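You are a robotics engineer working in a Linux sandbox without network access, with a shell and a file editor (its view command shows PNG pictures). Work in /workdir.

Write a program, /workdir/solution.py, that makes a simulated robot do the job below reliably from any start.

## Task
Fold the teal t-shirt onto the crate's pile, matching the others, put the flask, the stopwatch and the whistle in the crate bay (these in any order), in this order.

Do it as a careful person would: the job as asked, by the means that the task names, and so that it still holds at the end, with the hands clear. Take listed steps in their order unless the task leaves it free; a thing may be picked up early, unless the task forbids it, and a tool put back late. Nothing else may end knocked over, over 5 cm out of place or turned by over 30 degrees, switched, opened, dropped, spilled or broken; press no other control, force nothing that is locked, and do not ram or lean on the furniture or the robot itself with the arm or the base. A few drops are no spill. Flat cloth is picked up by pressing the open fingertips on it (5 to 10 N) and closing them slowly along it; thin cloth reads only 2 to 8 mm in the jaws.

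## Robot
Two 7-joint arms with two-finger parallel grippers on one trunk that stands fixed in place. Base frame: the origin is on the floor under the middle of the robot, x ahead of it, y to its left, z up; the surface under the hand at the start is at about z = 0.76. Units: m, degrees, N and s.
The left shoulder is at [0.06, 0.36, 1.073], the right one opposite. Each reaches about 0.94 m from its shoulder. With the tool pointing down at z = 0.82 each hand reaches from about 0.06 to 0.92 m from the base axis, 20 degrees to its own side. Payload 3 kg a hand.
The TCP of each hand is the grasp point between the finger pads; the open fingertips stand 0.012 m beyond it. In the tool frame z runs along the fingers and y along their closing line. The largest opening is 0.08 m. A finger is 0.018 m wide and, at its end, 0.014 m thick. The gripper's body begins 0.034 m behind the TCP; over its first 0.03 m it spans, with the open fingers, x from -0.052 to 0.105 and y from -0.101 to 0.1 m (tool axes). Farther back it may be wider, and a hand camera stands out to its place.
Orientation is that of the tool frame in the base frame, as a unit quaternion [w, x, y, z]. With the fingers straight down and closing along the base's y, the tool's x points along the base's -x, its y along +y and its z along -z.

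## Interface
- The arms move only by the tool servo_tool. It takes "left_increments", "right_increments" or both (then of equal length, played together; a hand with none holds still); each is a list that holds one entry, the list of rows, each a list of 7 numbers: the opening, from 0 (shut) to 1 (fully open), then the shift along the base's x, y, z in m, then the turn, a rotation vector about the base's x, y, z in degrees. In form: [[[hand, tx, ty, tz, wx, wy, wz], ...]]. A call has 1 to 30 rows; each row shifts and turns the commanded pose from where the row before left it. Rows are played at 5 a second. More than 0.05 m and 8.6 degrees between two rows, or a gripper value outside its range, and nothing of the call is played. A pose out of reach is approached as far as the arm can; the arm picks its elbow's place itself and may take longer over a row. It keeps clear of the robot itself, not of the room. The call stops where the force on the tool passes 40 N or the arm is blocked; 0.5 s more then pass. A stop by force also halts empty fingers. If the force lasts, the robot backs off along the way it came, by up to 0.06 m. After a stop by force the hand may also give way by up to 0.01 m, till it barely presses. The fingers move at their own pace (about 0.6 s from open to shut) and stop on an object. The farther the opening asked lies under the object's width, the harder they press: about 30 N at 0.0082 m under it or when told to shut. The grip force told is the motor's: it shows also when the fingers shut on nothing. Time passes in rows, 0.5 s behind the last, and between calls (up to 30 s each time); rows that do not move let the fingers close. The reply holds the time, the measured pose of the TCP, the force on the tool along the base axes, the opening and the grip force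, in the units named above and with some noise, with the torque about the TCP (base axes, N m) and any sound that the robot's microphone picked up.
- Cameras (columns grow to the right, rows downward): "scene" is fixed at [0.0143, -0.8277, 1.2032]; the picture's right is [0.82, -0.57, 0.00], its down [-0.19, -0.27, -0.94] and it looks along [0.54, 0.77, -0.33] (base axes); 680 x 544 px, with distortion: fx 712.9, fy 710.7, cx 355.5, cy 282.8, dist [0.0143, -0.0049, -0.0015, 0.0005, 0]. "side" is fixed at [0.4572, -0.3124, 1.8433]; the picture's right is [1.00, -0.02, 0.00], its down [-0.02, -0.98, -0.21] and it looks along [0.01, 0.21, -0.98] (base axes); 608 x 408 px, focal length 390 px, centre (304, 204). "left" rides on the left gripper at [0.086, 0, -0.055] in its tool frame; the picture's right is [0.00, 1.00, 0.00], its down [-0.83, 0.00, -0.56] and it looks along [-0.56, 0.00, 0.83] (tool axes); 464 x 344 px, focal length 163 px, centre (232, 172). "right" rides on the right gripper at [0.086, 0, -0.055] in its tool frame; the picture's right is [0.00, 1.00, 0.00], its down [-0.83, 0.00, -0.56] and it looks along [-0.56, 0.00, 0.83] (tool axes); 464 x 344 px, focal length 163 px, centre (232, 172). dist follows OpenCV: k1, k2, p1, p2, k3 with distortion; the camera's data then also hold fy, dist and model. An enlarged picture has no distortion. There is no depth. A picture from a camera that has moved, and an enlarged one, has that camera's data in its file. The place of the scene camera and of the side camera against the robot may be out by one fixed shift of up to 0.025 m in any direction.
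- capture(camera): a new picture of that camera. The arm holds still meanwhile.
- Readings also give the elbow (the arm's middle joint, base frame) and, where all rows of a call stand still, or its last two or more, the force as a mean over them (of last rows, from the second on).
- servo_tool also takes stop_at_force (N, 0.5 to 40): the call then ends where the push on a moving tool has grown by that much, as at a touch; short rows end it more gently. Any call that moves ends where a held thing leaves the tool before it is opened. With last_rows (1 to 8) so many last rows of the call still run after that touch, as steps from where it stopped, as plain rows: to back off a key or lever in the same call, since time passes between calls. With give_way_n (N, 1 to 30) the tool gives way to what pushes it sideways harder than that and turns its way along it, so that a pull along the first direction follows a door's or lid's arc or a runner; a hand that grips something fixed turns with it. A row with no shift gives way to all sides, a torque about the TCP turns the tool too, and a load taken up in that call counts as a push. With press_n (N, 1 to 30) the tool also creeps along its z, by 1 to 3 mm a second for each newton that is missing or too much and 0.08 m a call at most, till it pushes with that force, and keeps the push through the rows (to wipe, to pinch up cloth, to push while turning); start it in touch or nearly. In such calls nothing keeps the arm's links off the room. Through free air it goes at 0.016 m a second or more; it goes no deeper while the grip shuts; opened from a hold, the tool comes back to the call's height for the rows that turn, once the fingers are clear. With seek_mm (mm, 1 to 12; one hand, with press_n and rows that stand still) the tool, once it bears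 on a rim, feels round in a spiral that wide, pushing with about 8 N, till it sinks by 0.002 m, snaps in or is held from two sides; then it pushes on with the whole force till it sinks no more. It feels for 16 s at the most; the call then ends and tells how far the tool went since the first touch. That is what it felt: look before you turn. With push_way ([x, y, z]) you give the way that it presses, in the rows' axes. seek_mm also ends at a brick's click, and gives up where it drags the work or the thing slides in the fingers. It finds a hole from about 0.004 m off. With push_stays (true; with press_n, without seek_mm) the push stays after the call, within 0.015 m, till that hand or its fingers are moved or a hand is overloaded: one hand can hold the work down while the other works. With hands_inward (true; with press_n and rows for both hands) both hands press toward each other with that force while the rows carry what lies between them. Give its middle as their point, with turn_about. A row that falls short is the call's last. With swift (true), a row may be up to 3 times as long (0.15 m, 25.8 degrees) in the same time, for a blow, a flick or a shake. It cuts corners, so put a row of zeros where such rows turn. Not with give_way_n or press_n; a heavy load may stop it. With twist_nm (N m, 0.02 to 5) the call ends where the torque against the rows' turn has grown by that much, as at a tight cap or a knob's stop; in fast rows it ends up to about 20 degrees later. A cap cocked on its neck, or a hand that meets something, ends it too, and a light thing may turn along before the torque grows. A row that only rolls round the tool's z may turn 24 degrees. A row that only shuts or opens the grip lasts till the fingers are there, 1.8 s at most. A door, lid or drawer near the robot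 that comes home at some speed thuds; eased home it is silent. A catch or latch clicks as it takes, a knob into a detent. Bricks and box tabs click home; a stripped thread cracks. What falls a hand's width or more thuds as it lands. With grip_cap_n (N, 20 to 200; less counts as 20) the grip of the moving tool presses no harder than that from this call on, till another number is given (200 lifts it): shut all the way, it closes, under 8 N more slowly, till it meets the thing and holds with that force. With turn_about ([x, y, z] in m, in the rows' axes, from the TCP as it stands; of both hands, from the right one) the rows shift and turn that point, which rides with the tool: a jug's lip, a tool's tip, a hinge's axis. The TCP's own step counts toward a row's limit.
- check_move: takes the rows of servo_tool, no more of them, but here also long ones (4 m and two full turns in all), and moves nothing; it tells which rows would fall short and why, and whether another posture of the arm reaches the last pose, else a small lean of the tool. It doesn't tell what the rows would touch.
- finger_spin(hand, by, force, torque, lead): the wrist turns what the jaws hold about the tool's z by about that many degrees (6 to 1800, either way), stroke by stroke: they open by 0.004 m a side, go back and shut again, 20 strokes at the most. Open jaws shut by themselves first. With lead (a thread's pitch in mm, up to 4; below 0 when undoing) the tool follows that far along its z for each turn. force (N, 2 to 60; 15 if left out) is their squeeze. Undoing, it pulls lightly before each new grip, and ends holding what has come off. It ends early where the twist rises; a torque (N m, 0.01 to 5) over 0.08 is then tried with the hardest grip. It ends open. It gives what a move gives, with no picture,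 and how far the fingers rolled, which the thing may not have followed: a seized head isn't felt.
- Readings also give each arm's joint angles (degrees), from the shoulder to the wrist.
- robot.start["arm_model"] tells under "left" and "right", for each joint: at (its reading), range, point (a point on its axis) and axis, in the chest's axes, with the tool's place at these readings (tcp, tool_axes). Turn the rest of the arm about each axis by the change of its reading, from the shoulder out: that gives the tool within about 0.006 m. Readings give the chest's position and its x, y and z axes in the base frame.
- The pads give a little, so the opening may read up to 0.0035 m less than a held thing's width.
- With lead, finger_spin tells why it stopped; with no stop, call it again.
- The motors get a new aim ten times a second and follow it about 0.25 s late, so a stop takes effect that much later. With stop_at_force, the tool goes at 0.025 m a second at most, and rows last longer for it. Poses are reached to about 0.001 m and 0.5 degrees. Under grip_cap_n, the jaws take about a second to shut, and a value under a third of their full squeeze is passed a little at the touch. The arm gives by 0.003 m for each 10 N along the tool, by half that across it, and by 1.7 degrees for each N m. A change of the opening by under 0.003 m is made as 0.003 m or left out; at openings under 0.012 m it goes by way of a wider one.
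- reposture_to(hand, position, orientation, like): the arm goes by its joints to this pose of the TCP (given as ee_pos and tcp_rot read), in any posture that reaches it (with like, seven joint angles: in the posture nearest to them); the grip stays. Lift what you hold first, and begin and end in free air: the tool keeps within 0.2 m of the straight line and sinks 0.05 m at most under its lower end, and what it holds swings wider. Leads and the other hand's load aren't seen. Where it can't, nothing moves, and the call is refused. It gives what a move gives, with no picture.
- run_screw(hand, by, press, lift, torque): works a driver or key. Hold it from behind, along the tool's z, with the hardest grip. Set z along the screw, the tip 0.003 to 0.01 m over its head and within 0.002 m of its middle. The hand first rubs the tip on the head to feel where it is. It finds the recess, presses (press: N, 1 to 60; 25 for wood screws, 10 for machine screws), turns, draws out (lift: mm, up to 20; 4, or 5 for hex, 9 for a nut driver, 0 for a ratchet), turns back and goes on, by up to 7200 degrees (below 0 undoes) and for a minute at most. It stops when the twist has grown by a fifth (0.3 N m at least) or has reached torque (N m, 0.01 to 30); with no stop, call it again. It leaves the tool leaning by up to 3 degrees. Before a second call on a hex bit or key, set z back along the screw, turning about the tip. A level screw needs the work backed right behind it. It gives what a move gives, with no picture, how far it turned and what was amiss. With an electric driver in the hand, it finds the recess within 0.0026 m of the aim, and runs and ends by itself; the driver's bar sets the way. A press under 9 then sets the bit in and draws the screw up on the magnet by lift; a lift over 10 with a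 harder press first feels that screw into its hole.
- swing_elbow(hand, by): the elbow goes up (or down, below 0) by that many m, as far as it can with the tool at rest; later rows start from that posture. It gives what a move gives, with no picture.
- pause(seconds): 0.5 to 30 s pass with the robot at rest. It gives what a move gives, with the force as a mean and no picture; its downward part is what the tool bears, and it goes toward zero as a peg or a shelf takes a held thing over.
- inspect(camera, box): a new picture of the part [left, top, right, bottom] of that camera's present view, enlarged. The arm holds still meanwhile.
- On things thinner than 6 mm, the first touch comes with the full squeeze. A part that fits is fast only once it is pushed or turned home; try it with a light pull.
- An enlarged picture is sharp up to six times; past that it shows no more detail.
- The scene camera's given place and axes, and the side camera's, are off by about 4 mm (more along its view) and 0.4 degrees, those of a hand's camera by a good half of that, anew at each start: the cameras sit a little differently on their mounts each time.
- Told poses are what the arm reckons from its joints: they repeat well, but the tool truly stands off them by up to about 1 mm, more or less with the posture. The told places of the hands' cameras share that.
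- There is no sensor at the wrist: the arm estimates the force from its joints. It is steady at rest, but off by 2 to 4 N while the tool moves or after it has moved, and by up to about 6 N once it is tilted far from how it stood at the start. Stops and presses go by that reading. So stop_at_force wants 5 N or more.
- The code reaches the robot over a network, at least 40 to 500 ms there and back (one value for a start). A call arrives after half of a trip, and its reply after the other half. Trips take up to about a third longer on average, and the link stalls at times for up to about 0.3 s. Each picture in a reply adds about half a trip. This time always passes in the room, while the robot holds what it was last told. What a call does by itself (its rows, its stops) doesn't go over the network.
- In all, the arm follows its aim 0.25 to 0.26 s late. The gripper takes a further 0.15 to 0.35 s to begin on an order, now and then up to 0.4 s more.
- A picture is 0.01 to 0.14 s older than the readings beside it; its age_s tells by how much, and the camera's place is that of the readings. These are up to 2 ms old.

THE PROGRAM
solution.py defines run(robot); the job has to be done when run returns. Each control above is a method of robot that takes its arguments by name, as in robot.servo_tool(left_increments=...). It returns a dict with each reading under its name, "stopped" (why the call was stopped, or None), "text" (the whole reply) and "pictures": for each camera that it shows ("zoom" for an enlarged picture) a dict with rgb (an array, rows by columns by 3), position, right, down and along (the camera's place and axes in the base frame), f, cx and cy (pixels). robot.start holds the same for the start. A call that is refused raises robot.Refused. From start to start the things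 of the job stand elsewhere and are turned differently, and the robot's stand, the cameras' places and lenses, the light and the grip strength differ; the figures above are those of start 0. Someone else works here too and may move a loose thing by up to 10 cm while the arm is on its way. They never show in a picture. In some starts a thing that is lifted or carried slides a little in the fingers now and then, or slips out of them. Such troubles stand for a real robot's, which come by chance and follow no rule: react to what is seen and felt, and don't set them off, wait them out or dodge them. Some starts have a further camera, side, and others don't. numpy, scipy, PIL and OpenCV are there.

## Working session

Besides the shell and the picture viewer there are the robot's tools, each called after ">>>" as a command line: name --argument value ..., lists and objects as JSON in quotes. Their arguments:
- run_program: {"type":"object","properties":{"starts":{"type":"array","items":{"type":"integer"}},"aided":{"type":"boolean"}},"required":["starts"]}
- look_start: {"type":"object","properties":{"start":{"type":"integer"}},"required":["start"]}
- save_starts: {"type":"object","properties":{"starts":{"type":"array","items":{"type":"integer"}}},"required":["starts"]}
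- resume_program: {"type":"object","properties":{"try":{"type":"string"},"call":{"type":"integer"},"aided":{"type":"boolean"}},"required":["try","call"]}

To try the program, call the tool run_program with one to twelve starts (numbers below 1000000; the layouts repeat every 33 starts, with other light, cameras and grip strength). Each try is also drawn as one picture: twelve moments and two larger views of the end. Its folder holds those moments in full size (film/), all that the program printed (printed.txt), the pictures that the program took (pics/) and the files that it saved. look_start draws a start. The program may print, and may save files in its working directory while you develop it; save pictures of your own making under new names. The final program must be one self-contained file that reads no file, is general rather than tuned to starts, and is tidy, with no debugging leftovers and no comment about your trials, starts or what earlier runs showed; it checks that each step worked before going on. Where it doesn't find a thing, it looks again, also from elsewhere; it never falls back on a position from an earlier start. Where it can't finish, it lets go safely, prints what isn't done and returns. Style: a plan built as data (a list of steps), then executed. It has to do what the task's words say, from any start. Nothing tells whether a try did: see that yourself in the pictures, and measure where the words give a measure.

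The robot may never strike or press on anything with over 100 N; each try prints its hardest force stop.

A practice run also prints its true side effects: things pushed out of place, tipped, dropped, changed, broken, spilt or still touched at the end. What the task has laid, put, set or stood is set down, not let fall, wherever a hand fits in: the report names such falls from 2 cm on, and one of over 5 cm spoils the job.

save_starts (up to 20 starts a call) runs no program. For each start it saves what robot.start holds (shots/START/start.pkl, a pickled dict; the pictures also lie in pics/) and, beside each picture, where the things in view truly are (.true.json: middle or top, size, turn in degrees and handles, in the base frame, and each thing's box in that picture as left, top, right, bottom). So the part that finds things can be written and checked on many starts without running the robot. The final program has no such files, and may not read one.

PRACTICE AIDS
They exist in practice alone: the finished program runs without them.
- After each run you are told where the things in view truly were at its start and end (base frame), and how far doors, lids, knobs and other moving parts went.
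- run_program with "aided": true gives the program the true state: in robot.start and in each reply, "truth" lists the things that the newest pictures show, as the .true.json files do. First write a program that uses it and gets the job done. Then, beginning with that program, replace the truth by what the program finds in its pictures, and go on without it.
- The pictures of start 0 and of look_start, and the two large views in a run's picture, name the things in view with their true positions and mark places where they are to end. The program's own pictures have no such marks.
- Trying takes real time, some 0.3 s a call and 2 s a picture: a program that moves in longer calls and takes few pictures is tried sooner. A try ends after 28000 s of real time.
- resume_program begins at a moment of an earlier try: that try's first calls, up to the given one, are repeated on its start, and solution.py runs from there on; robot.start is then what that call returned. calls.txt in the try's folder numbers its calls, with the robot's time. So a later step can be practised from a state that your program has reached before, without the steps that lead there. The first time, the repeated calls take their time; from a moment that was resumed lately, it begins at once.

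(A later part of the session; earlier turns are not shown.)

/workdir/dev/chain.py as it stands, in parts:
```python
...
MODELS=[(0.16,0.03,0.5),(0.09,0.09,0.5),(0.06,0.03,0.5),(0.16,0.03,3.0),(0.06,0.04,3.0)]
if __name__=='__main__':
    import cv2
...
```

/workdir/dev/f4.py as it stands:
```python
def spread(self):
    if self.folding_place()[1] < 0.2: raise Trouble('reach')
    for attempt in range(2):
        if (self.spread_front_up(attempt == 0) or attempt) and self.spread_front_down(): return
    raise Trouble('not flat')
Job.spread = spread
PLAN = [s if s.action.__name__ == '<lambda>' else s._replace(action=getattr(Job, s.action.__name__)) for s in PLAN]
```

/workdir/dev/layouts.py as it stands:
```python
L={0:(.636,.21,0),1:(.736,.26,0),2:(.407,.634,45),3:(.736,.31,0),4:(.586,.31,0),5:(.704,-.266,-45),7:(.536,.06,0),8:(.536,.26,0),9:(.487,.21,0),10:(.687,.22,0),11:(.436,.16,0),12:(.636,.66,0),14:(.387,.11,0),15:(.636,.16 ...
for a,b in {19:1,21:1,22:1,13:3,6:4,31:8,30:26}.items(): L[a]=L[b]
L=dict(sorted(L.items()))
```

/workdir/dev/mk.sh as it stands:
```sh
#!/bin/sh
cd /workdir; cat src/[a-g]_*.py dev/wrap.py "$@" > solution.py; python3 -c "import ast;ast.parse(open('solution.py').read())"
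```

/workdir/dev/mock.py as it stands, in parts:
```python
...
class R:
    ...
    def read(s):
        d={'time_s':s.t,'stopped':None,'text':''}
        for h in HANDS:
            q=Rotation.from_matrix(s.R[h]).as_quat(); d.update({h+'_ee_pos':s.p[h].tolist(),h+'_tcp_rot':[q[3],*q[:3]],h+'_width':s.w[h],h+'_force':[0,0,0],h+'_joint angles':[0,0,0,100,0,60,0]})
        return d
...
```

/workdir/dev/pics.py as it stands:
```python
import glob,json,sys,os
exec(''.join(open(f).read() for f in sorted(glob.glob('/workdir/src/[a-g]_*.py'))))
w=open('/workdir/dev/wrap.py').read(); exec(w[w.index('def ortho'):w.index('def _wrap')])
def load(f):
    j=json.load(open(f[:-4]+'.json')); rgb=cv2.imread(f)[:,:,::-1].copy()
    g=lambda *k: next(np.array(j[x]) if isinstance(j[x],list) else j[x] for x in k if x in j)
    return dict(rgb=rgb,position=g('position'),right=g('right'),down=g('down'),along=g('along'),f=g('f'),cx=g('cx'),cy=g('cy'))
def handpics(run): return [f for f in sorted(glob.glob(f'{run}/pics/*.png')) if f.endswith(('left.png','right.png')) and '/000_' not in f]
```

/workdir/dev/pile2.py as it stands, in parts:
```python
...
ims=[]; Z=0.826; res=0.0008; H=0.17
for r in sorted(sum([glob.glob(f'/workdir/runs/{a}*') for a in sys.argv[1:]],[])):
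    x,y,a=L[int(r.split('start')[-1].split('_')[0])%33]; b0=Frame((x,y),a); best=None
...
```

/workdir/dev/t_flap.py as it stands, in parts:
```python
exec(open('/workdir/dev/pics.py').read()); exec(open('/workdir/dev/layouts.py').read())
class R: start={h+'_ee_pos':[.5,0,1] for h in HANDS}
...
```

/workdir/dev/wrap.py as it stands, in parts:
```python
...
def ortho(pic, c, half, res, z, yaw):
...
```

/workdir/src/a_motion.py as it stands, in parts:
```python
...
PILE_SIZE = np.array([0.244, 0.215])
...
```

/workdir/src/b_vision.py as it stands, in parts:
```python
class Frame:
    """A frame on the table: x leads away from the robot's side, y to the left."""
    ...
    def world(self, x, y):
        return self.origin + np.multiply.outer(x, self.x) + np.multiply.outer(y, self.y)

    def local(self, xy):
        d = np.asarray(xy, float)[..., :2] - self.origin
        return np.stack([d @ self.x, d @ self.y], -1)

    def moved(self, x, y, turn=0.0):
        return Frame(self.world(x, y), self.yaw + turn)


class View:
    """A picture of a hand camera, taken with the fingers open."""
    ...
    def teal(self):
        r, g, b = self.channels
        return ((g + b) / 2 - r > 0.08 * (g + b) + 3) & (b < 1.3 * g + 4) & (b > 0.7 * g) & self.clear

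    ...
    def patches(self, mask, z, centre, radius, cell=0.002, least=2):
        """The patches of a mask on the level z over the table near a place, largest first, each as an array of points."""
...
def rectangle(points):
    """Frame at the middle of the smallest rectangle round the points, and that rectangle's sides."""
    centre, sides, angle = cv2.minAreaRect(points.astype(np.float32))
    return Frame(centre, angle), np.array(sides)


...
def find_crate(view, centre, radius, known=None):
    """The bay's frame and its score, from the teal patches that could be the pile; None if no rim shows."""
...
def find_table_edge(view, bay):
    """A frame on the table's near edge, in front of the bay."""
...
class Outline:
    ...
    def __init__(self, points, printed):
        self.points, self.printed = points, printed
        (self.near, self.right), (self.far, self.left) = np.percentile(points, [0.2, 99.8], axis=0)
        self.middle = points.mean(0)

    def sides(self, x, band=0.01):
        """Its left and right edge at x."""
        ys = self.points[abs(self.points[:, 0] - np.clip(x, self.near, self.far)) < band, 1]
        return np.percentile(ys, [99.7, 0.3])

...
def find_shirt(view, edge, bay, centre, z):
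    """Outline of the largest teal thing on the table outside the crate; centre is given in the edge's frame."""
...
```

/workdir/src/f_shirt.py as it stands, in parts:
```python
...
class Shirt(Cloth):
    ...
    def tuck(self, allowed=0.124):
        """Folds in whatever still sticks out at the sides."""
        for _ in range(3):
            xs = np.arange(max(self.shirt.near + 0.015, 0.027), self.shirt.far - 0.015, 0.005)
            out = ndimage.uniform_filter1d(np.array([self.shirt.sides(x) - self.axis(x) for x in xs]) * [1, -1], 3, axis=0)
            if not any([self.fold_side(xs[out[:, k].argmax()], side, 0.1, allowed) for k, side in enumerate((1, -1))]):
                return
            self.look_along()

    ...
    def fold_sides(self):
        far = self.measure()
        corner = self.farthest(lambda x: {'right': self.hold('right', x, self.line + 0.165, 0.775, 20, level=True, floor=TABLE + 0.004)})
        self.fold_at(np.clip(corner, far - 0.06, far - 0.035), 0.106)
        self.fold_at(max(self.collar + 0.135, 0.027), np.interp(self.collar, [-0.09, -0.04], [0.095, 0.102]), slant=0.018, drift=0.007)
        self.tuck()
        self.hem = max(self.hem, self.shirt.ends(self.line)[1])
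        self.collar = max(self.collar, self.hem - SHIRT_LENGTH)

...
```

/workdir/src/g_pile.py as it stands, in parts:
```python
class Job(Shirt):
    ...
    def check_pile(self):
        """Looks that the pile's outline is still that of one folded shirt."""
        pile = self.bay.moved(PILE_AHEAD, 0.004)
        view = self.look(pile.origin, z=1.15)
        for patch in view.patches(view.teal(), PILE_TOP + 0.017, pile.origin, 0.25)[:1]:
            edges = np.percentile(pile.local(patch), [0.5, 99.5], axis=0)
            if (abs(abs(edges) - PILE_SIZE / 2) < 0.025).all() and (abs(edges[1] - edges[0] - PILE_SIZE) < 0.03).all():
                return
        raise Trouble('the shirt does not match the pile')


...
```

View /workdir/tmp/a.png

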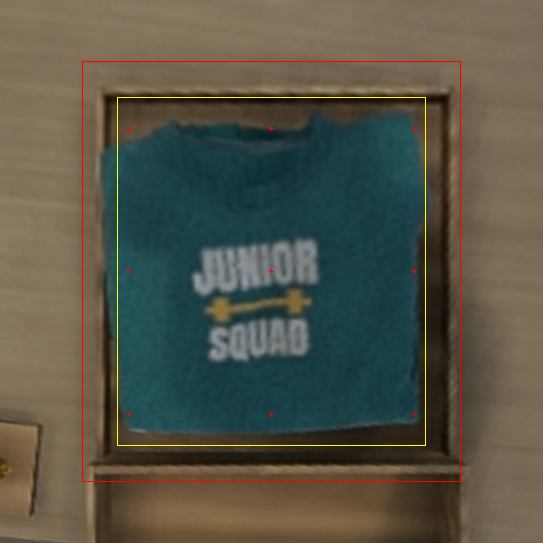

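```bash
cd /workdir && cat > dev/pile3.py <<'E'
exec(open('/workdir/dev/pics.py').read())
from multiprocessing import Pool
Z=0.82; res=0.0008; H=0.17
def one(r):
    best=None
    for f in handpics(r)[6:]:
        p=load(f)
        if not 1.18<p['position'][2]<1.245: continue
        hit=(p['position']+p['along']*(0.8-p['position'][2])/p['along'][2])[:2]; v=View(p)
        ps=[q for q in v.patches(v.teal(),Z,hit,.2,.004) if len(q)*16e-6>.035]
        if not ps: continue
        off=np.linalg.norm(ps[0].mean(0)-p['position'][:2])
        if off<.17 and (best is None or off<best[0]):
            fit=find_crate(v,ps[0].mean(0),.2)
            if fit: best=(off,f,v,fit[0])
    if not best: return r+' none',None
    off,f,v,b=best; c=b.moved(.196,.004); P=c.local(v.patches(v.teal(),Z,c.origin,.22)[0]); lo,hi=np.percentile(P,[.2,99.8],axis=0)
    t='%s %s off %.2f x %4.0f %4.0f y %4.0f %4.0f size %.3f %.3f fill %.2f'%(r[14:],os.path.basename(f),off,lo[0]*1e3,hi[0]*1e3,lo[1]*1e3,hi[1]*1e3,*(hi-lo),len(P)*4e-6/np.prod(hi-lo))
    im=ortho(v.camera,c.origin,H,res,Z,c.yaw).copy(); n=im.shape[0]/2; im=np.clip(im*(105/np.median(im[im>0])),0,255).astype('u1')
    for m,col in ((0,(0,255,255)),(.025,(0,0,255))): cv2.rectangle(im,(int(n-(.1075+m)/res),int(n-(.122+m)/res)),(int(n+(.1075+m)/res),int(n+(.122+m)/res)),col,1)
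    cv2.putText(im,r[14:],(4,16),0,.6,(0,0,255),2); return t,im
if __name__=='__main__':
    out=[one(r) for r in sorted(sum([glob.glob(f'/workdir/runs/{a}*') for a in sys.argv[1:]],[]))]
    for t,_ in out: print(t)
    ims=[i for _,i in out if i is not None]; k=3 if len(ims)<=6 else 4 if len(ims)<=12 else 6
    while len(ims)%k: ims.append(ims[0]*0)
    im=np.vstack([np.hstack(ims[i:i+k]) for i in range(0,len(ims),k)])
    cv2.imwrite('/workdir/tmp/a.png',cv2.resize(im,None,fx=min(1,1500/im.shape[1]),fy=min(1,1500/im.shape[1]),interpolation=cv2.INTER_AREA))
E
time python3 dev/pile3.py 027 029 034
```

```text
027_start106 130_left.png off 0.14 x -118  118 y -108  112 size 0.236 0.220 fill 0.97
027_start122 134_left.png off 0.16 x -122   98 y  -98   96 size 0.220 0.194 fill 0.94
027_start126 133_left.png off 0.06 x -120  116 y -110  105 size 0.236 0.215 fill 0.97
027_start51 128_left.png off 0.07 x -113  125 y -109  117 size 0.238 0.226 fill 0.95
/workdir/runs/027_start55 none
027_start65 138_left.png off 0.06 x -123  112 y -111  110 size 0.235 0.221 fill 0.93
029_start303 154_left.png off 0.14 x -120  118 y -121  114 size 0.239 0.235 fill 0.96
029_start304 122_left.png off 0.14 x -120  116 y -116  108 size 0.236 0.224 fill 0.95
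029_start305 133_left.png off 0.09 x -125  110 y -122  106 size 0.235 0.228 fill 0.93
029_start306 130_left.png off 0.06 x -119  123 y -115  107 size 0.241 0.222 fill 0.95
/workdir/runs/029_start307 none
029_start308 150_left.png off 0.16 x -122  100 y  -98   96 size 0.222 0.194 fill 0.95
034_start309 143_left.png off 0.06 x -112  109 y -107  117 size 0.221 0.224 fill 0.95
/workdir/runs/034_start310 none
034_start311 112_left.png off 0.16 x -122   99 y  -97   95 size 0.220 0.192 fill 0.94
/workdir/runs/034_start312 none
/workdir/runs/034_start313 none
/workdir/runs/034_start314 none
real	0m9.946s
user	0m9.232s
sys	0m0.313s
```

View /workdir/tmp/a.png

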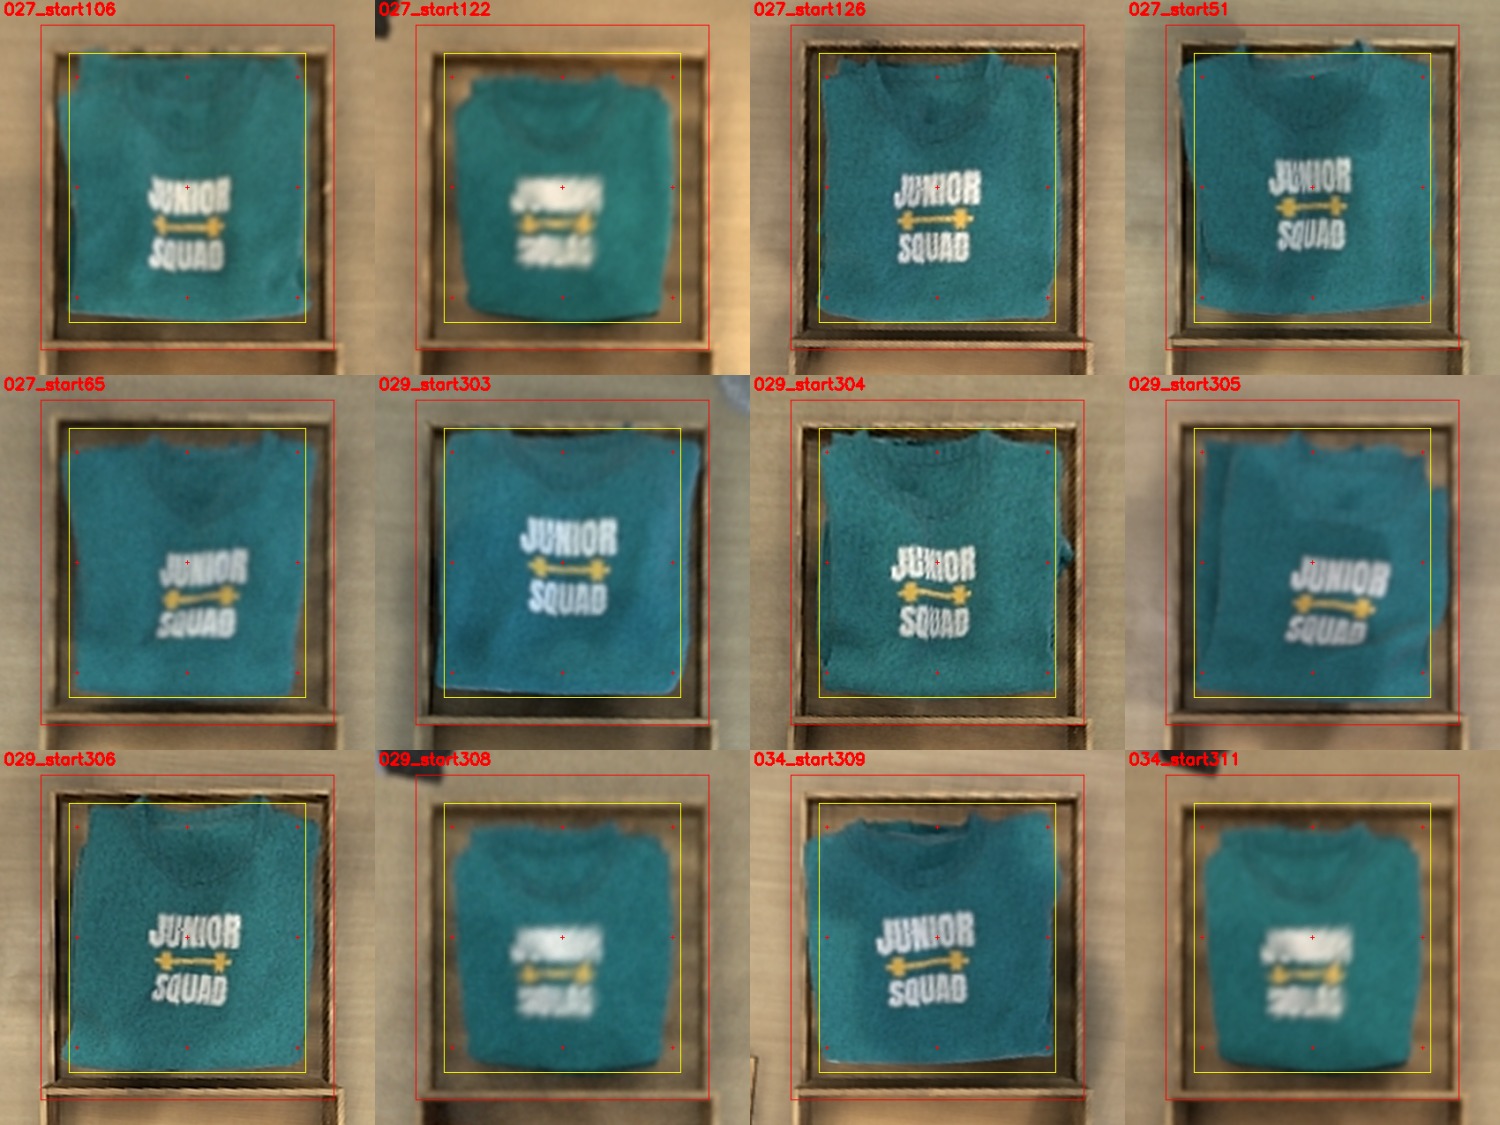

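```bash
cd /workdir && python3 - <<'E'
s=open('dev/pile3.py').read()
a=s.index("    for f in handpics(r)[6:]:"); b=s.index("    if not best")
s=s[:a]+'''    for f in handpics(r)[:5:-1]:
        p=load(f)
        if p['position'][2]<1.17: continue
        hit=(p['position']+p['along']*(0.8-p['position'][2])/p['along'][2])[:2]; v=View(p)
        ps=[q for q in v.patches(v.teal(),Z,hit,.55,.004) if len(q)*16e-6>.025]
        if len(ps)>1: break
        if not ps: continue
        off=np.linalg.norm(ps[0].mean(0)-p['position'][:2])
        if best is None or off<best[0]:
            fit=find_crate(v,ps[0].mean(0),.2)
            if fit: best=(off,f,v,fit[0])
'''+s[b:]
open('dev/pile3.py','w').write(s)
E
python3 dev/pile3.py 029 034
```

```text
029_start303 154_left.png off 0.12 x -120  118 y -120  115 size 0.238 0.235 fill 0.96
029_start304 122_left.png off 0.12 x -120  116 y -116  108 size 0.236 0.224 fill 0.95
029_start305 133_left.png off 0.08 x -124  110 y -122  106 size 0.235 0.228 fill 0.93
029_start306 130_left.png off 0.04 x -119  123 y -113  109 size 0.242 0.222 fill 0.95
029_start307 145_right.png off 0.16 x -124  121 y -101  115 size 0.245 0.216 fill 0.93
/workdir/runs/029_start308 none
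034_start309 143_left.png off 0.04 x -112  109 y -107  117 size 0.221 0.224 fill 0.95
034_start310 161_right.png off 0.21 x -126  119 y -128  115 size 0.245 0.244 fill 0.92
034_start311 127_left.png off 0.01 x -129  109 y -112  114 size 0.238 0.226 fill 0.96
034_start312 160_left.png off 0.20 x -126  114 y -116   98 size 0.240 0.214 fill 0.96
034_start313 143_right.png off 0.21 x -126  109 y -109  101 size 0.236 0.210 fill 0.96
034_start314 155_right.png off 0.16 x -124  118 y -119  121 size 0.242 0.240 fill 0.92
```

View /workdir/tmp/a.png

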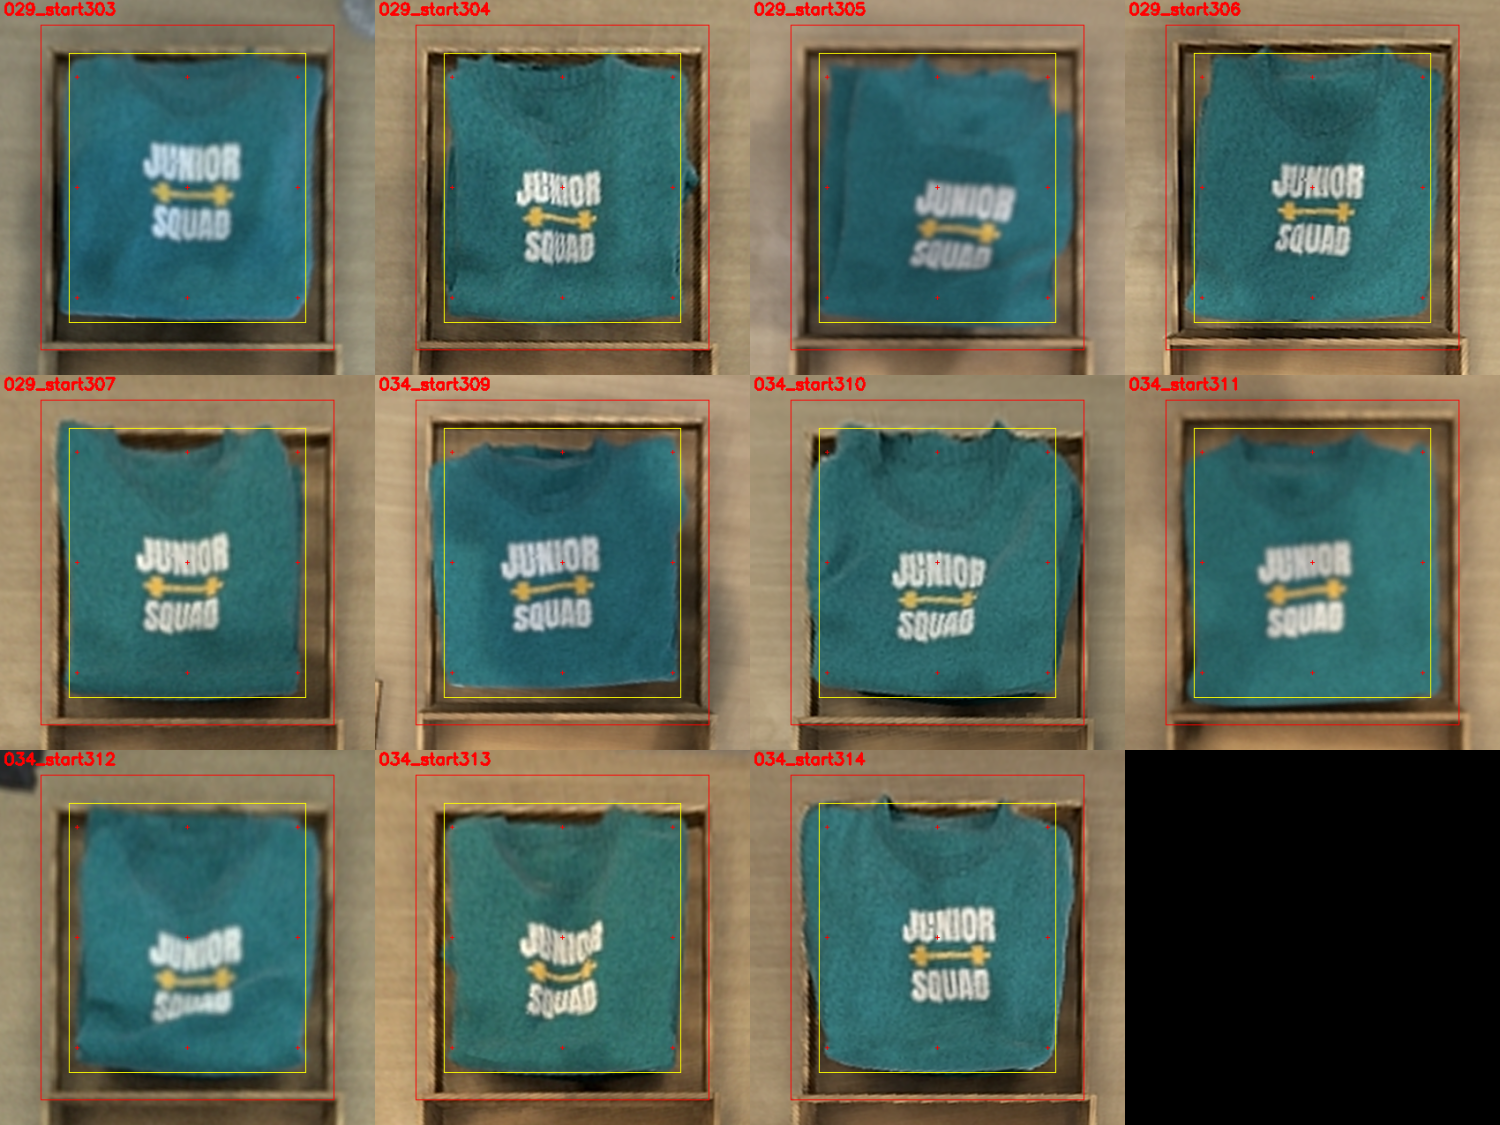

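```bash
cd /workdir && cat > dev/stages.py <<'E'
exec(open('/workdir/dev/pics.py').read()); exec(open('/workdir/dev/layouts.py').read())
def stages(r):
    x,y,a=L[int(r.split('start')[-1].split('_')[0])%33]; b=Frame((x,y),a); out=[]; e=None
    for f in handpics(r)[2:]:
        p=load(f); v=View(p)
        if e is None:
            e=find_table_edge(v,b); continue
        hit=e.local((p['position']+p['along']*(0.77-p['position'][2])/p['along'][2])[:2])
        if hit[1]>-0.25:
            if len(out)>4: break
            continue
        o=find_shirt(v,e,b,np.array([.2,-.47]),0.768)
        if o: out.append((os.path.basename(f)[:-4],p,o))
    return e,out
if __name__=='__main__':
    rows=[]
    for r in sorted(sum([glob.glob(f'/workdir/runs/{a}*') for a in sys.argv[1:]],[])):
        e,out=stages(r); out=out[3:]; ims=[]
        for n,p,o in out:
            print(r[14:],n,'x %.3f %.3f'%(o.near,o.far),'w',[int(-np.diff(o.sides(x))[0]*1000) for x in np.linspace(o.near+.03,o.far-.02,8)])
            im=ortho(p,e.world(.24,out[0][2].middle[1]),.28,.28/125,.77,e.yaw).copy(); im=np.clip(im*(120/np.median(im[im>0])),0,255).astype('u1'); cv2.putText(im,r[-3:]+' '+n,(4,14),0,.5,(0,0,255),1); ims.append(im)
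        rows.append(np.hstack((ims+[ims[0]*0]*6)[:6]))
    cv2.imwrite('/workdir/tmp/a.png',np.vstack(rows))
E
python3 dev/stages.py 034_start309 034_start310 034_start312 034_start314 029_start303
```

```text
029_start303 053_right x 0.010 0.486 w [310, 423, 402, 348, 344, 344, 344, 342]
029_start303 077_right x 0.026 0.498 w [274, 398, 364, 284, 228, 198, 176, 152]
029_start303 098_right x 0.024 0.496 w [208, 214, 214, 209, 207, 200, 178, 152]
029_start303 111_right x 0.240 0.490 w [227, 227, 220, 214, 206, 202, 198, 194]
034_start309 050_left x -0.004 0.440 w [400, 462, 418, 344, 340, 340, 340, 342]
034_start309 068_left x -0.004 0.444 w [314, 426, 404, 276, 240, 217, 204, 202]
034_start309 088_left x -0.004 0.444 w [198, 202, 202, 208, 206, 203, 202, 200]
034_start309 102_left x 0.198 0.422 w [208, 208, 208, 206, 206, 208, 210, 202]
034_start310 039_right x 0.040 0.376 w [344, 344, 344, 346, 344, 358, 435, 482]
034_start310 053_right x -0.002 0.356 w [440, 394, 340, 338, 340, 338, 344, 342]
034_start310 071_right x -0.004 0.354 w [412, 396, 324, 238, 216, 202, 196, 192]
034_start310 091_right x -0.004 0.354 w [170, 190, 202, 205, 206, 206, 202, 196]
034_start310 103_right x 0.060 0.374 w [177, 192, 204, 224, 218, 210, 204, 174]
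034_start310 113_right x 0.060 0.382 w [176, 190, 202, 215, 194, 172, 156, 130]
034_start310 123_right x 0.096 0.324 w [222, 221, 225, 224, 219, 209, 196, 178]
034_start312 051_right x -0.004 0.402 w [426, 448, 408, 342, 342, 344, 340, 342]
034_start312 069_right x -0.004 0.424 w [370, 408, 372, 254, 220, 212, 204, 198]
034_start312 087_right x -0.004 0.422 w [192, 198, 200, 206, 208, 206, 204, 196]
034_start312 097_right x 0.044 0.408 w [184, 202, 208, 212, 212, 211, 204, 194]
034_start312 108_right x 0.138 0.372 w [214, 214, 214, 213, 209, 208, 202, 196]
034_start314 048_right x -0.004 0.380 w [418, 404, 358, 342, 342, 344, 343, 346]
034_start314 071_right x -0.004 0.412 w [390, 386, 342, 264, 229, 190, 161, 136]
034_start314 088_right x -0.004 0.418 w [174, 182, 188, 194, 196, 202, 205, 192]
034_start314 098_right x 0.036 0.403 w [178, 200, 202, 200, 198, 210, 212, 200]
034_start314 110_right x 0.114 0.344 w [210, 216, 224, 230, 236, 229, 220, 220]
```

View /workdir/tmp/a.png

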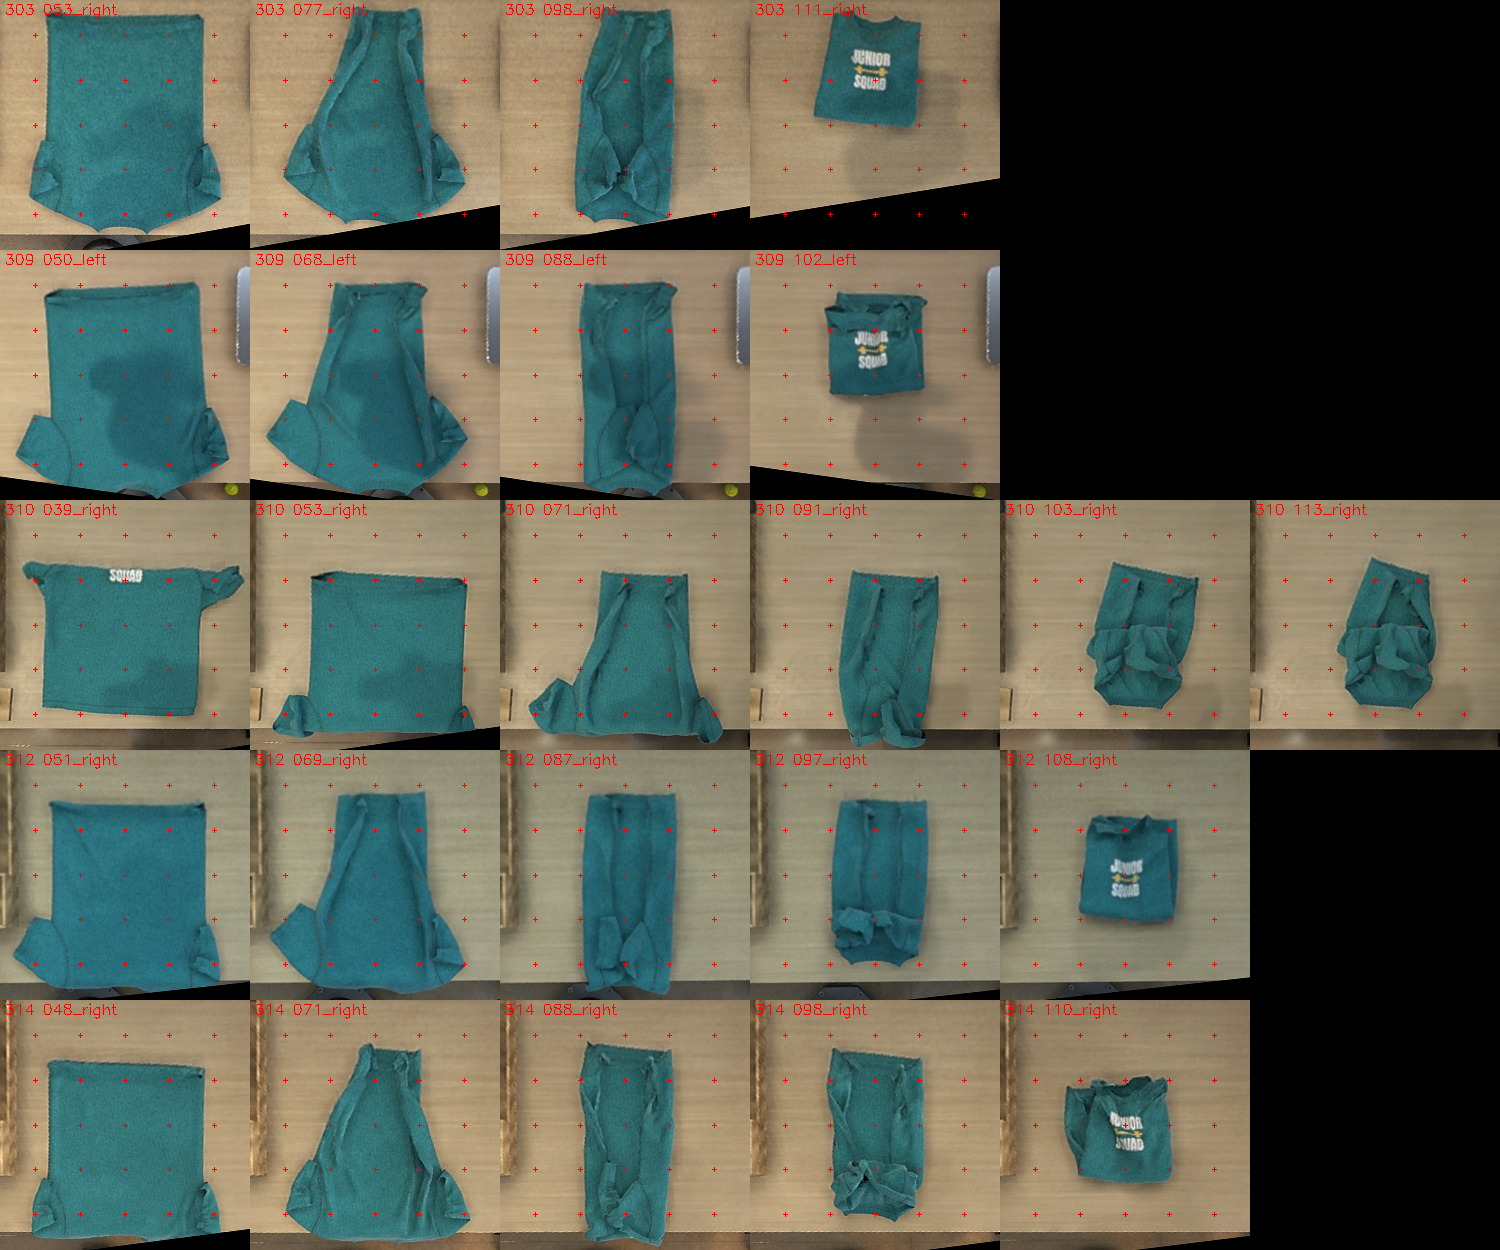

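```bash
cd /workdir && cat > dev/widths.py <<'E'
import sys; args=sys.argv[1:]; sys.argv=sys.argv[:1]; __name__='x'
exec(open('/workdir/dev/stages.py').read()); exec(open('/workdir/dev/pile3.py').read())
for r in sorted(sum([glob.glob(f'/workdir/runs/{a}*') for a in args],[])):
    try:
        e,out=stages(r); k=next(i for i,(n,p,o) in enumerate(out) if i>3 and o.far-o.near<.27); pre,post=out[k-1][2],out[k][2]
    except Exception as x: print(r[14:],'-'); continue
    xs=np.linspace(pre.near+.03,pre.far-.03,9); S=np.array([pre.sides(x) for x in xs]); sl=np.polyfit(xs,S.mean(1),1)[0]; w=S[:,0]-S[:,1]
    t,_=one(r); rect=np.sort(rectangle(post.points)[1])
    print('%-13s n%d near %.3f far %.3f skew %5.2f w %3.0f %3.0f %3.0f max %3.0f | post %.0f x %.0f |'%(r[14:],k,pre.near,pre.far,sl,*(w[[0,4,8]]*1e3),w.max()*1e3,(post.far-post.near)*1e3,(post.left-post.right)*1e3),t[t.find(' x ')+1:])
E
python3 dev/widths.py 024 025 026 027 029 034
```

```text
024_start111  n6 near -0.004 far 0.456 skew  0.01 w 192 202 185 max 208 | post 226 x 206 | x -122  114 y -112  105 size 0.236 0.217 fill 0.92
024_start66   n6 near -0.002 far 0.444 skew  0.00 w 176 190 178 max 194 | post 224 x 200 | x -124  142 y -108  109 size 0.266 0.217 fill 0.91
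024_start73   n6 near 0.010 far 0.482 skew  0.02 w 180 202 181 max 204 | post 250 x 214 | x -120  118 y -106  106 size 0.238 0.212 fill 0.97
024_start81   n6 near -0.004 far 0.442 skew  0.01 w 188 202 192 max 206 | post 220 x 210 | x -132  112 y -112  104 size 0.245 0.217 fill 0.91
024_start86   n6 near 0.066 far 0.546 skew  0.03 w 190 192 184 max 194 | post 241 x 206 | x -120  117 y -116  103 size 0.237 0.219 fill 0.91
024_start90   n6 near -0.004 far 0.434 skew -0.01 w 188 206 194 max 206 | post 216 x 210 | x -123  115 y -114  111 size 0.238 0.225 fill 0.93
025_start43   n7 near 0.036 far 0.412 skew -0.02 w 176 212 182 max 214 | post 224 x 212 | x -121  121 y -123  100 size 0.242 0.223 fill 0.94
025_start44   n6 near 0.076 far 0.524 skew -0.01 w 208 208 195 max 208 | post 231 x 212 | x -120  110 y -106  118 size 0.230 0.224 fill 0.98
025_start47   n6 near 0.078 far 0.536 skew  0.01 w 194 190 189 max 196 | post 234 x 206 | x -121  123 y -105  109 size 0.244 0.214 fill 0.96
025_start56   n6 near 0.046 far 0.510 skew -0.03 w 198 192 160 max 200 | post 230 x 220 | x -122  113 y -117  103 size 0.234 0.219 fill 0.92
025_start60   n7 near 0.076 far 0.528 skew  0.04 w 192 202 187 max 204 | post 232 x 250 | x -120  114 y -130  132 size 0.234 0.262 fill 0.92
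025_start63   n7 near -0.004 far 0.460 skew  0.02 w 190 204 196 max 204 | post 236 x 206 | x -128  119 y -113  105 size 0.246 0.218 fill 0.94
026_start42   n6 near 0.060 far 0.532 skew  0.03 w 157 181 180 max 190 | post 236 x 202 | x -122  121 y  -99  100 size 0.242 0.198 fill 0.96
026_start46   n7 near 0.038 far 0.356 skew -0.10 w 187 206 186 max 208 | post 232 x 214 | x -128  118 y -110  110 size 0.246 0.220 fill 0.96
026_start54   n7 near 0.054 far 0.368 skew -0.09 w 174 210 182 max 210 | post 236 x 218 | x -128  117 y -114  115 size 0.245 0.229 fill 0.94
026_start64   n6 near 0.052 far 0.524 skew -0.04 w 180 202 189 max 202 | post 236 x 212 | x -124  111 y -105  107 size 0.235 0.212 fill 0.97
026_start89   n10 near 0.044 far 0.504 skew -0.01 w 175 186 179 max 206 | post 240 x 208 | x -128  100 y -100  136 size 0.228 0.236 fill 0.87
026_start93   n6 near 0.080 far 0.538 skew  0.00 w 158 178 190 max 192 | post 220 x 210 | x -120  116 y -106  112 size 0.236 0.218 fill 0.90
027_start106  n6 near 0.004 far 0.456 skew -0.01 w 200 208 203 max 214 | post 212 x 218 | x -118  118 y -108  112 size 0.236 0.220 fill 0.97
027_start122 -
027_start126  n6 near 0.084 far 0.544 skew -0.02 w 178 199 190 max 199 | post 240 x 216 | x -118  118 y -110  105 size 0.236 0.215 fill 0.97
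027_start51   n6 near 0.056 far 0.518 skew -0.02 w 202 204 190 max 208 | post 232 x 216 | x -112  125 y -110  117 size 0.238 0.226 fill 0.95
027_start55   n7 near 0.040 far 0.376 skew -0.04 w 184 210 188 max 216 | post 240 x 214 | x -128  115 y -111  110 size 0.244 0.221 fill 0.96
027_start65   n6 near 0.050 far 0.520 skew -0.06 w 194 188 180 max 194 | post 232 x 212 | x -123  112 y -110  111 size 0.236 0.221 fill 0.93
029_start303  n6 near 0.024 far 0.496 skew -0.07 w 208 208 154 max 214 | post 250 x 230 | x -120  118 y -120  115 size 0.238 0.235 fill 0.96
029_start304  n6 near 0.000 far 0.472 skew -0.01 w 190 196 193 max 206 | post 234 x 230 | x -120  116 y -116  108 size 0.236 0.224 fill 0.95
029_start305  n6 near 0.036 far 0.508 skew -0.03 w 194 204 195 max 210 | post 224 x 216 | x -124  110 y -122  106 size 0.235 0.228 fill 0.93
029_start306  n6 near 0.062 far 0.516 skew -0.05 w 183 208 188 max 208 | post 238 x 216 | x -119  123 y -113  109 size 0.242 0.222 fill 0.95
029_start307  n7 near 0.072 far 0.382 skew -0.08 w 180 202 202 max 202 | post 234 x 206 | x -124  121 y -101  115 size 0.245 0.216 fill 0.93
029_start308  n4 near 0.132 far 0.426 skew  0.17 w 104 180 108 max 195 | post 252 x 234 | /workdir/runs/029_start308 none
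034_start309  n6 near -0.004 far 0.444 skew  0.02 w 198 206 199 max 206 | post 224 x 212 | x -112  109 y -107  117 size 0.221 0.224 fill 0.95
034_start310  n9 near 0.060 far 0.382 skew -0.07 w 177 208 144 max 216 | post 228 x 232 | x -126  119 y -128  115 size 0.245 0.244 fill 0.92
034_start311  n6 near 0.080 far 0.538 skew -0.06 w 208 198 186 max 208 | post 216 x 222 | x -129  109 y -112  114 size 0.238 0.226 fill 0.96
034_start312  n7 near 0.044 far 0.408 skew -0.04 w 184 214 199 max 216 | post 234 x 218 | x -126  114 y -116   98 size 0.240 0.214 fill 0.96
034_start313  n7 near 0.048 far 0.396 skew -0.09 w 183 202 189 max 202 | post 218 x 212 | x -126  109 y -109  101 size 0.236 0.210 fill 0.96
034_start314  n7 near 0.036 far 0.403 skew  0.01 w 178 200 204 max 212 | post 230 x 238 | x -124  118 y -119  121 size 0.242 0.240 fill 0.92
```

```bash
cd /workdir && cat > dev/mids.py <<'E'
import sys; args=sys.argv[1:]; sys.argv=sys.argv[:1]; __name__='x'
exec(open('/workdir/dev/stages.py').read())
for r in sorted(sum([glob.glob(f'/workdir/runs/{a}*') for a in args],[])):
    e,out=stages(r); k=next(i for i,(n,p,o) in enumerate(out) if i>3 and o.far-o.near<.27)
    k0=max(i for i in range(k) if -np.diff(out[i][2].sides(out[i][2].far-.05))[0]>.3); o=out[k0][2]; line=o.sides(o.far-.07).mean(); print(r[14:])
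    for n,p,o in out[k0:k+1]:
        print('   ',n,'%.3f %.3f'%(o.near,o.far),' '.join('%4.0f/%4.0f'%tuple((o.sides(x)-line)*1e3) for x in np.linspace(o.near+.025,o.far-.025,7)))
E
python3 dev/mids.py 025_start43 026_start46 026_start54 027_start55 029_start307 034_start310 034_start313 034_start314 029_start303 029_start305
```

```text
025_start43
    044_right -0.004 0.392  208/-208  201/-199  185/-170  173/-169  171/-169  171/-169  171/-173
    060_right -0.004 0.418  185/-169  197/-173  177/-134  145/ -99  121/ -97   99/ -93   97/ -87
    075_right -0.004 0.418  107/ -93  107/ -97  105/-101  105/-101  103/ -99   95/ -95   95/ -89
    084_right 0.036 0.412   89/ -85  109/-101  105/-109  105/-107  103/-103   93/ -99   89/ -93
    095_right 0.126 0.350  123/ -95  119/ -93  111/ -93  107/ -91  101/ -91   97/ -89   93/ -89
026_start46
    048_right -0.004 0.342  206/-202  174/-176  172/-174  174/-174  174/-174  174/-174  176/-172
    067_right -0.004 0.346  214/-188  176/-158  134/-120  116/-106   96/-106   82/-104   74/-104
    086_right -0.004 0.346   96/ -94  102/-102  106/-106  106/-108  100/-108   90/-106   80/-106
    096_right 0.038 0.356   95/ -88  102/ -92  104/-104  102/-104   94/-108   82/-112   70/-114
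    108_right 0.096 0.328  122/ -96  120/ -94  116/ -92  112/ -92  104/ -86  100/ -84  100/ -87
026_start54
    051_right -0.004 0.348  213/-211  191/-193  171/-175  171/-173  171/-171  171/-171  175/-171
    066_right -0.004 0.364  221/-197  216/-167  127/-117  107/-107   91/-105   85/-103   77/-101
    081_right -0.004 0.362   93/ -97   99/-107  101/-107  101/-109   97/-107   89/-105   80/-101
    090_right 0.054 0.368   91/ -83   97/ -87  103/-107  101/-109   91/-111   83/-111   72/-109
    099_right 0.076 0.312  127/ -95  127/ -89  117/ -91  111/ -93  105/ -91   95/ -89   95/ -87
027_start55
    050_right -0.004 0.356  228/-200  199/-184  174/-168  172/-170  170/-170  168/-170  170/-172
    071_right -0.004 0.375  208/-190  214/-166  138/-124  114/-109   94/-102   90/-100   85/ -98
    089_right -0.004 0.376  102/ -94  108/ -98  110/-102  108/-102  102/-104   94/-104   86/ -98
    098_right 0.040 0.376   94/ -90  102/ -94  110/-104  104/-106  100/-104   94/-106   86/-102
    112_right 0.082 0.322  116/-104  114/ -98  112/-100  110/ -98  106/ -94  104/ -92   86/ -94
029_start303
    053_right 0.010 0.486  142/-154  210/-212  198/-194  176/-172  172/-174  172/-172  172/-170
    077_right 0.026 0.498  120/-142  202/-198  182/-167  133/-118  102/-108   76/-104   52/-100
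    098_right 0.024 0.496  110/ -98  112/-102  108/-106  100/-108   96/-106   78/-104   52/-100
    111_right 0.240 0.490  136/ -90  133/ -94  124/ -95  116/ -96  110/ -94  102/ -96   98/-100
029_start305
    052_right 0.026 0.502  133/-148  250/-260  240/-222  178/-170  176/-172  174/-172  172/-174
    070_right 0.038 0.508  125/-134  221/-208  244/-212  148/-118  120/-108  100/-104   92/-100
    088_right 0.036 0.508  106/ -86  106/ -92  106/ -94  108/ -96  110/-100  104/-104   92/-100
    101_right 0.248 0.472  118/ -96  116/ -98  116/-100  112/-100  108/ -98  104/ -98   98/ -96
029_start307
    049_right -0.004 0.390  215/-206  214/-198  194/-170  172/-168  172/-166  170/-170  172/-172
    066_right -0.004 0.398  176/-180  212/-180  174/-144  122/-110  100/-108   86/-108   90/-106
    085_right -0.004 0.396  100/ -86  100/ -88  102/ -92  100/ -94   94/-100   88/-106   92/-110
    095_right 0.072 0.382   96/ -82  104/ -94  100/-100   96/-106   90/-110   84/-112   92/-110
    105_right 0.128 0.362  106/-104  100/-102   94/-102   90/-100   88/-100   85/ -96   76/ -76
034_start310
    053_right -0.002 0.356  256/-187  230/-162  176/-162  176/-166  174/-166  172/-170  172/-172
    071_right -0.004 0.354  230/-182  238/-152  188/-122  118/-112   98/-110   90/-108   86/-108
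    091_right -0.004 0.354   94/ -73  106/ -86  112/ -92  108/ -96  104/-104   96/-108   86/-110
    103_right 0.060 0.374   89/ -81   98/ -94  116/-100  104/-116   93/-122   80/-124   68/-127
    113_right 0.060 0.382   87/ -83   96/ -93  112/-100  104/-104   88/ -95   72/ -90   54/ -86
    123_right 0.096 0.324  122/-100  118/-104  114/-112  108/-114  106/-110   98/-102   94/ -90
034_start313
    050_right -0.004 0.390  222/-204  226/-192  188/-164  174/-166  172/-168  172/-168  172/-170
    067_right -0.004 0.410  182/-185  216/-176  174/-134  120/-107   98/-104   88/-104   84/-110
    085_right -0.004 0.410  110/ -82  110/ -86  108/ -90  108/ -92  100/ -96   90/-100   84/-102
    095_right 0.048 0.396  103/ -78  112/ -88  106/ -94  104/ -98   98/-100   90/-104   82/-108
    105_right 0.142 0.360  106/ -96  102/ -98  112/-100  104/-100   94/-102   86/-104   88/-104
034_start314
    048_right -0.004 0.380  210/-208  204/-200  174/-172  172/-172  172/-172  172/-171  172/-174
    071_right -0.004 0.412  179/-205  192/-192  168/-154  126/-126  102/-106   70/-100   40/ -98
    088_right -0.004 0.418   86/ -86   90/ -92   92/ -96   90/-104   96/-102  102/-104   92/-102
    098_right 0.036 0.403   92/ -86   98/-102   96/-106   94/-106  102/-104  108/-104  100/-102
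    110_right 0.114 0.344  106/-102  114/-102  127/ -98  135/ -98  138/ -94  135/ -89  132/ -90
```

```bash
cd /workdir && python3 - <<'E'
p='src/f_shirt.py'; s=open(p).read()
for a,b in (("far - 0.035), 0.106)","far - 0.035), 0.1)"),("[0.095, 0.102]), slant","[0.092, 0.097]), slant"),("side, 0.1, allowed)","side, 0.095, allowed)")):
    assert s.count(a)==1,a; s=s.replace(a,b)
open(p,'w').write(s)
p='src/g_pile.py'; s=open(p).read()
for a,b in (("PILE_TOP + 0.017, pile.origin","PILE_TOP + 0.011, pile.origin"),("[0.5, 99.5], axis=0)","[0.2, 99.8], axis=0)"),("- PILE_SIZE) < 0.03).all()","- PILE_SIZE) < 0.025).all()")):
    assert s.count(a)==1,a; s=s.replace(a,b)
open(p,'w').write(s)
E
tail -1 dev/f4.py > dev/f5.py; sh dev/mk.sh dev/f5.py
```

```text
(no output)
```

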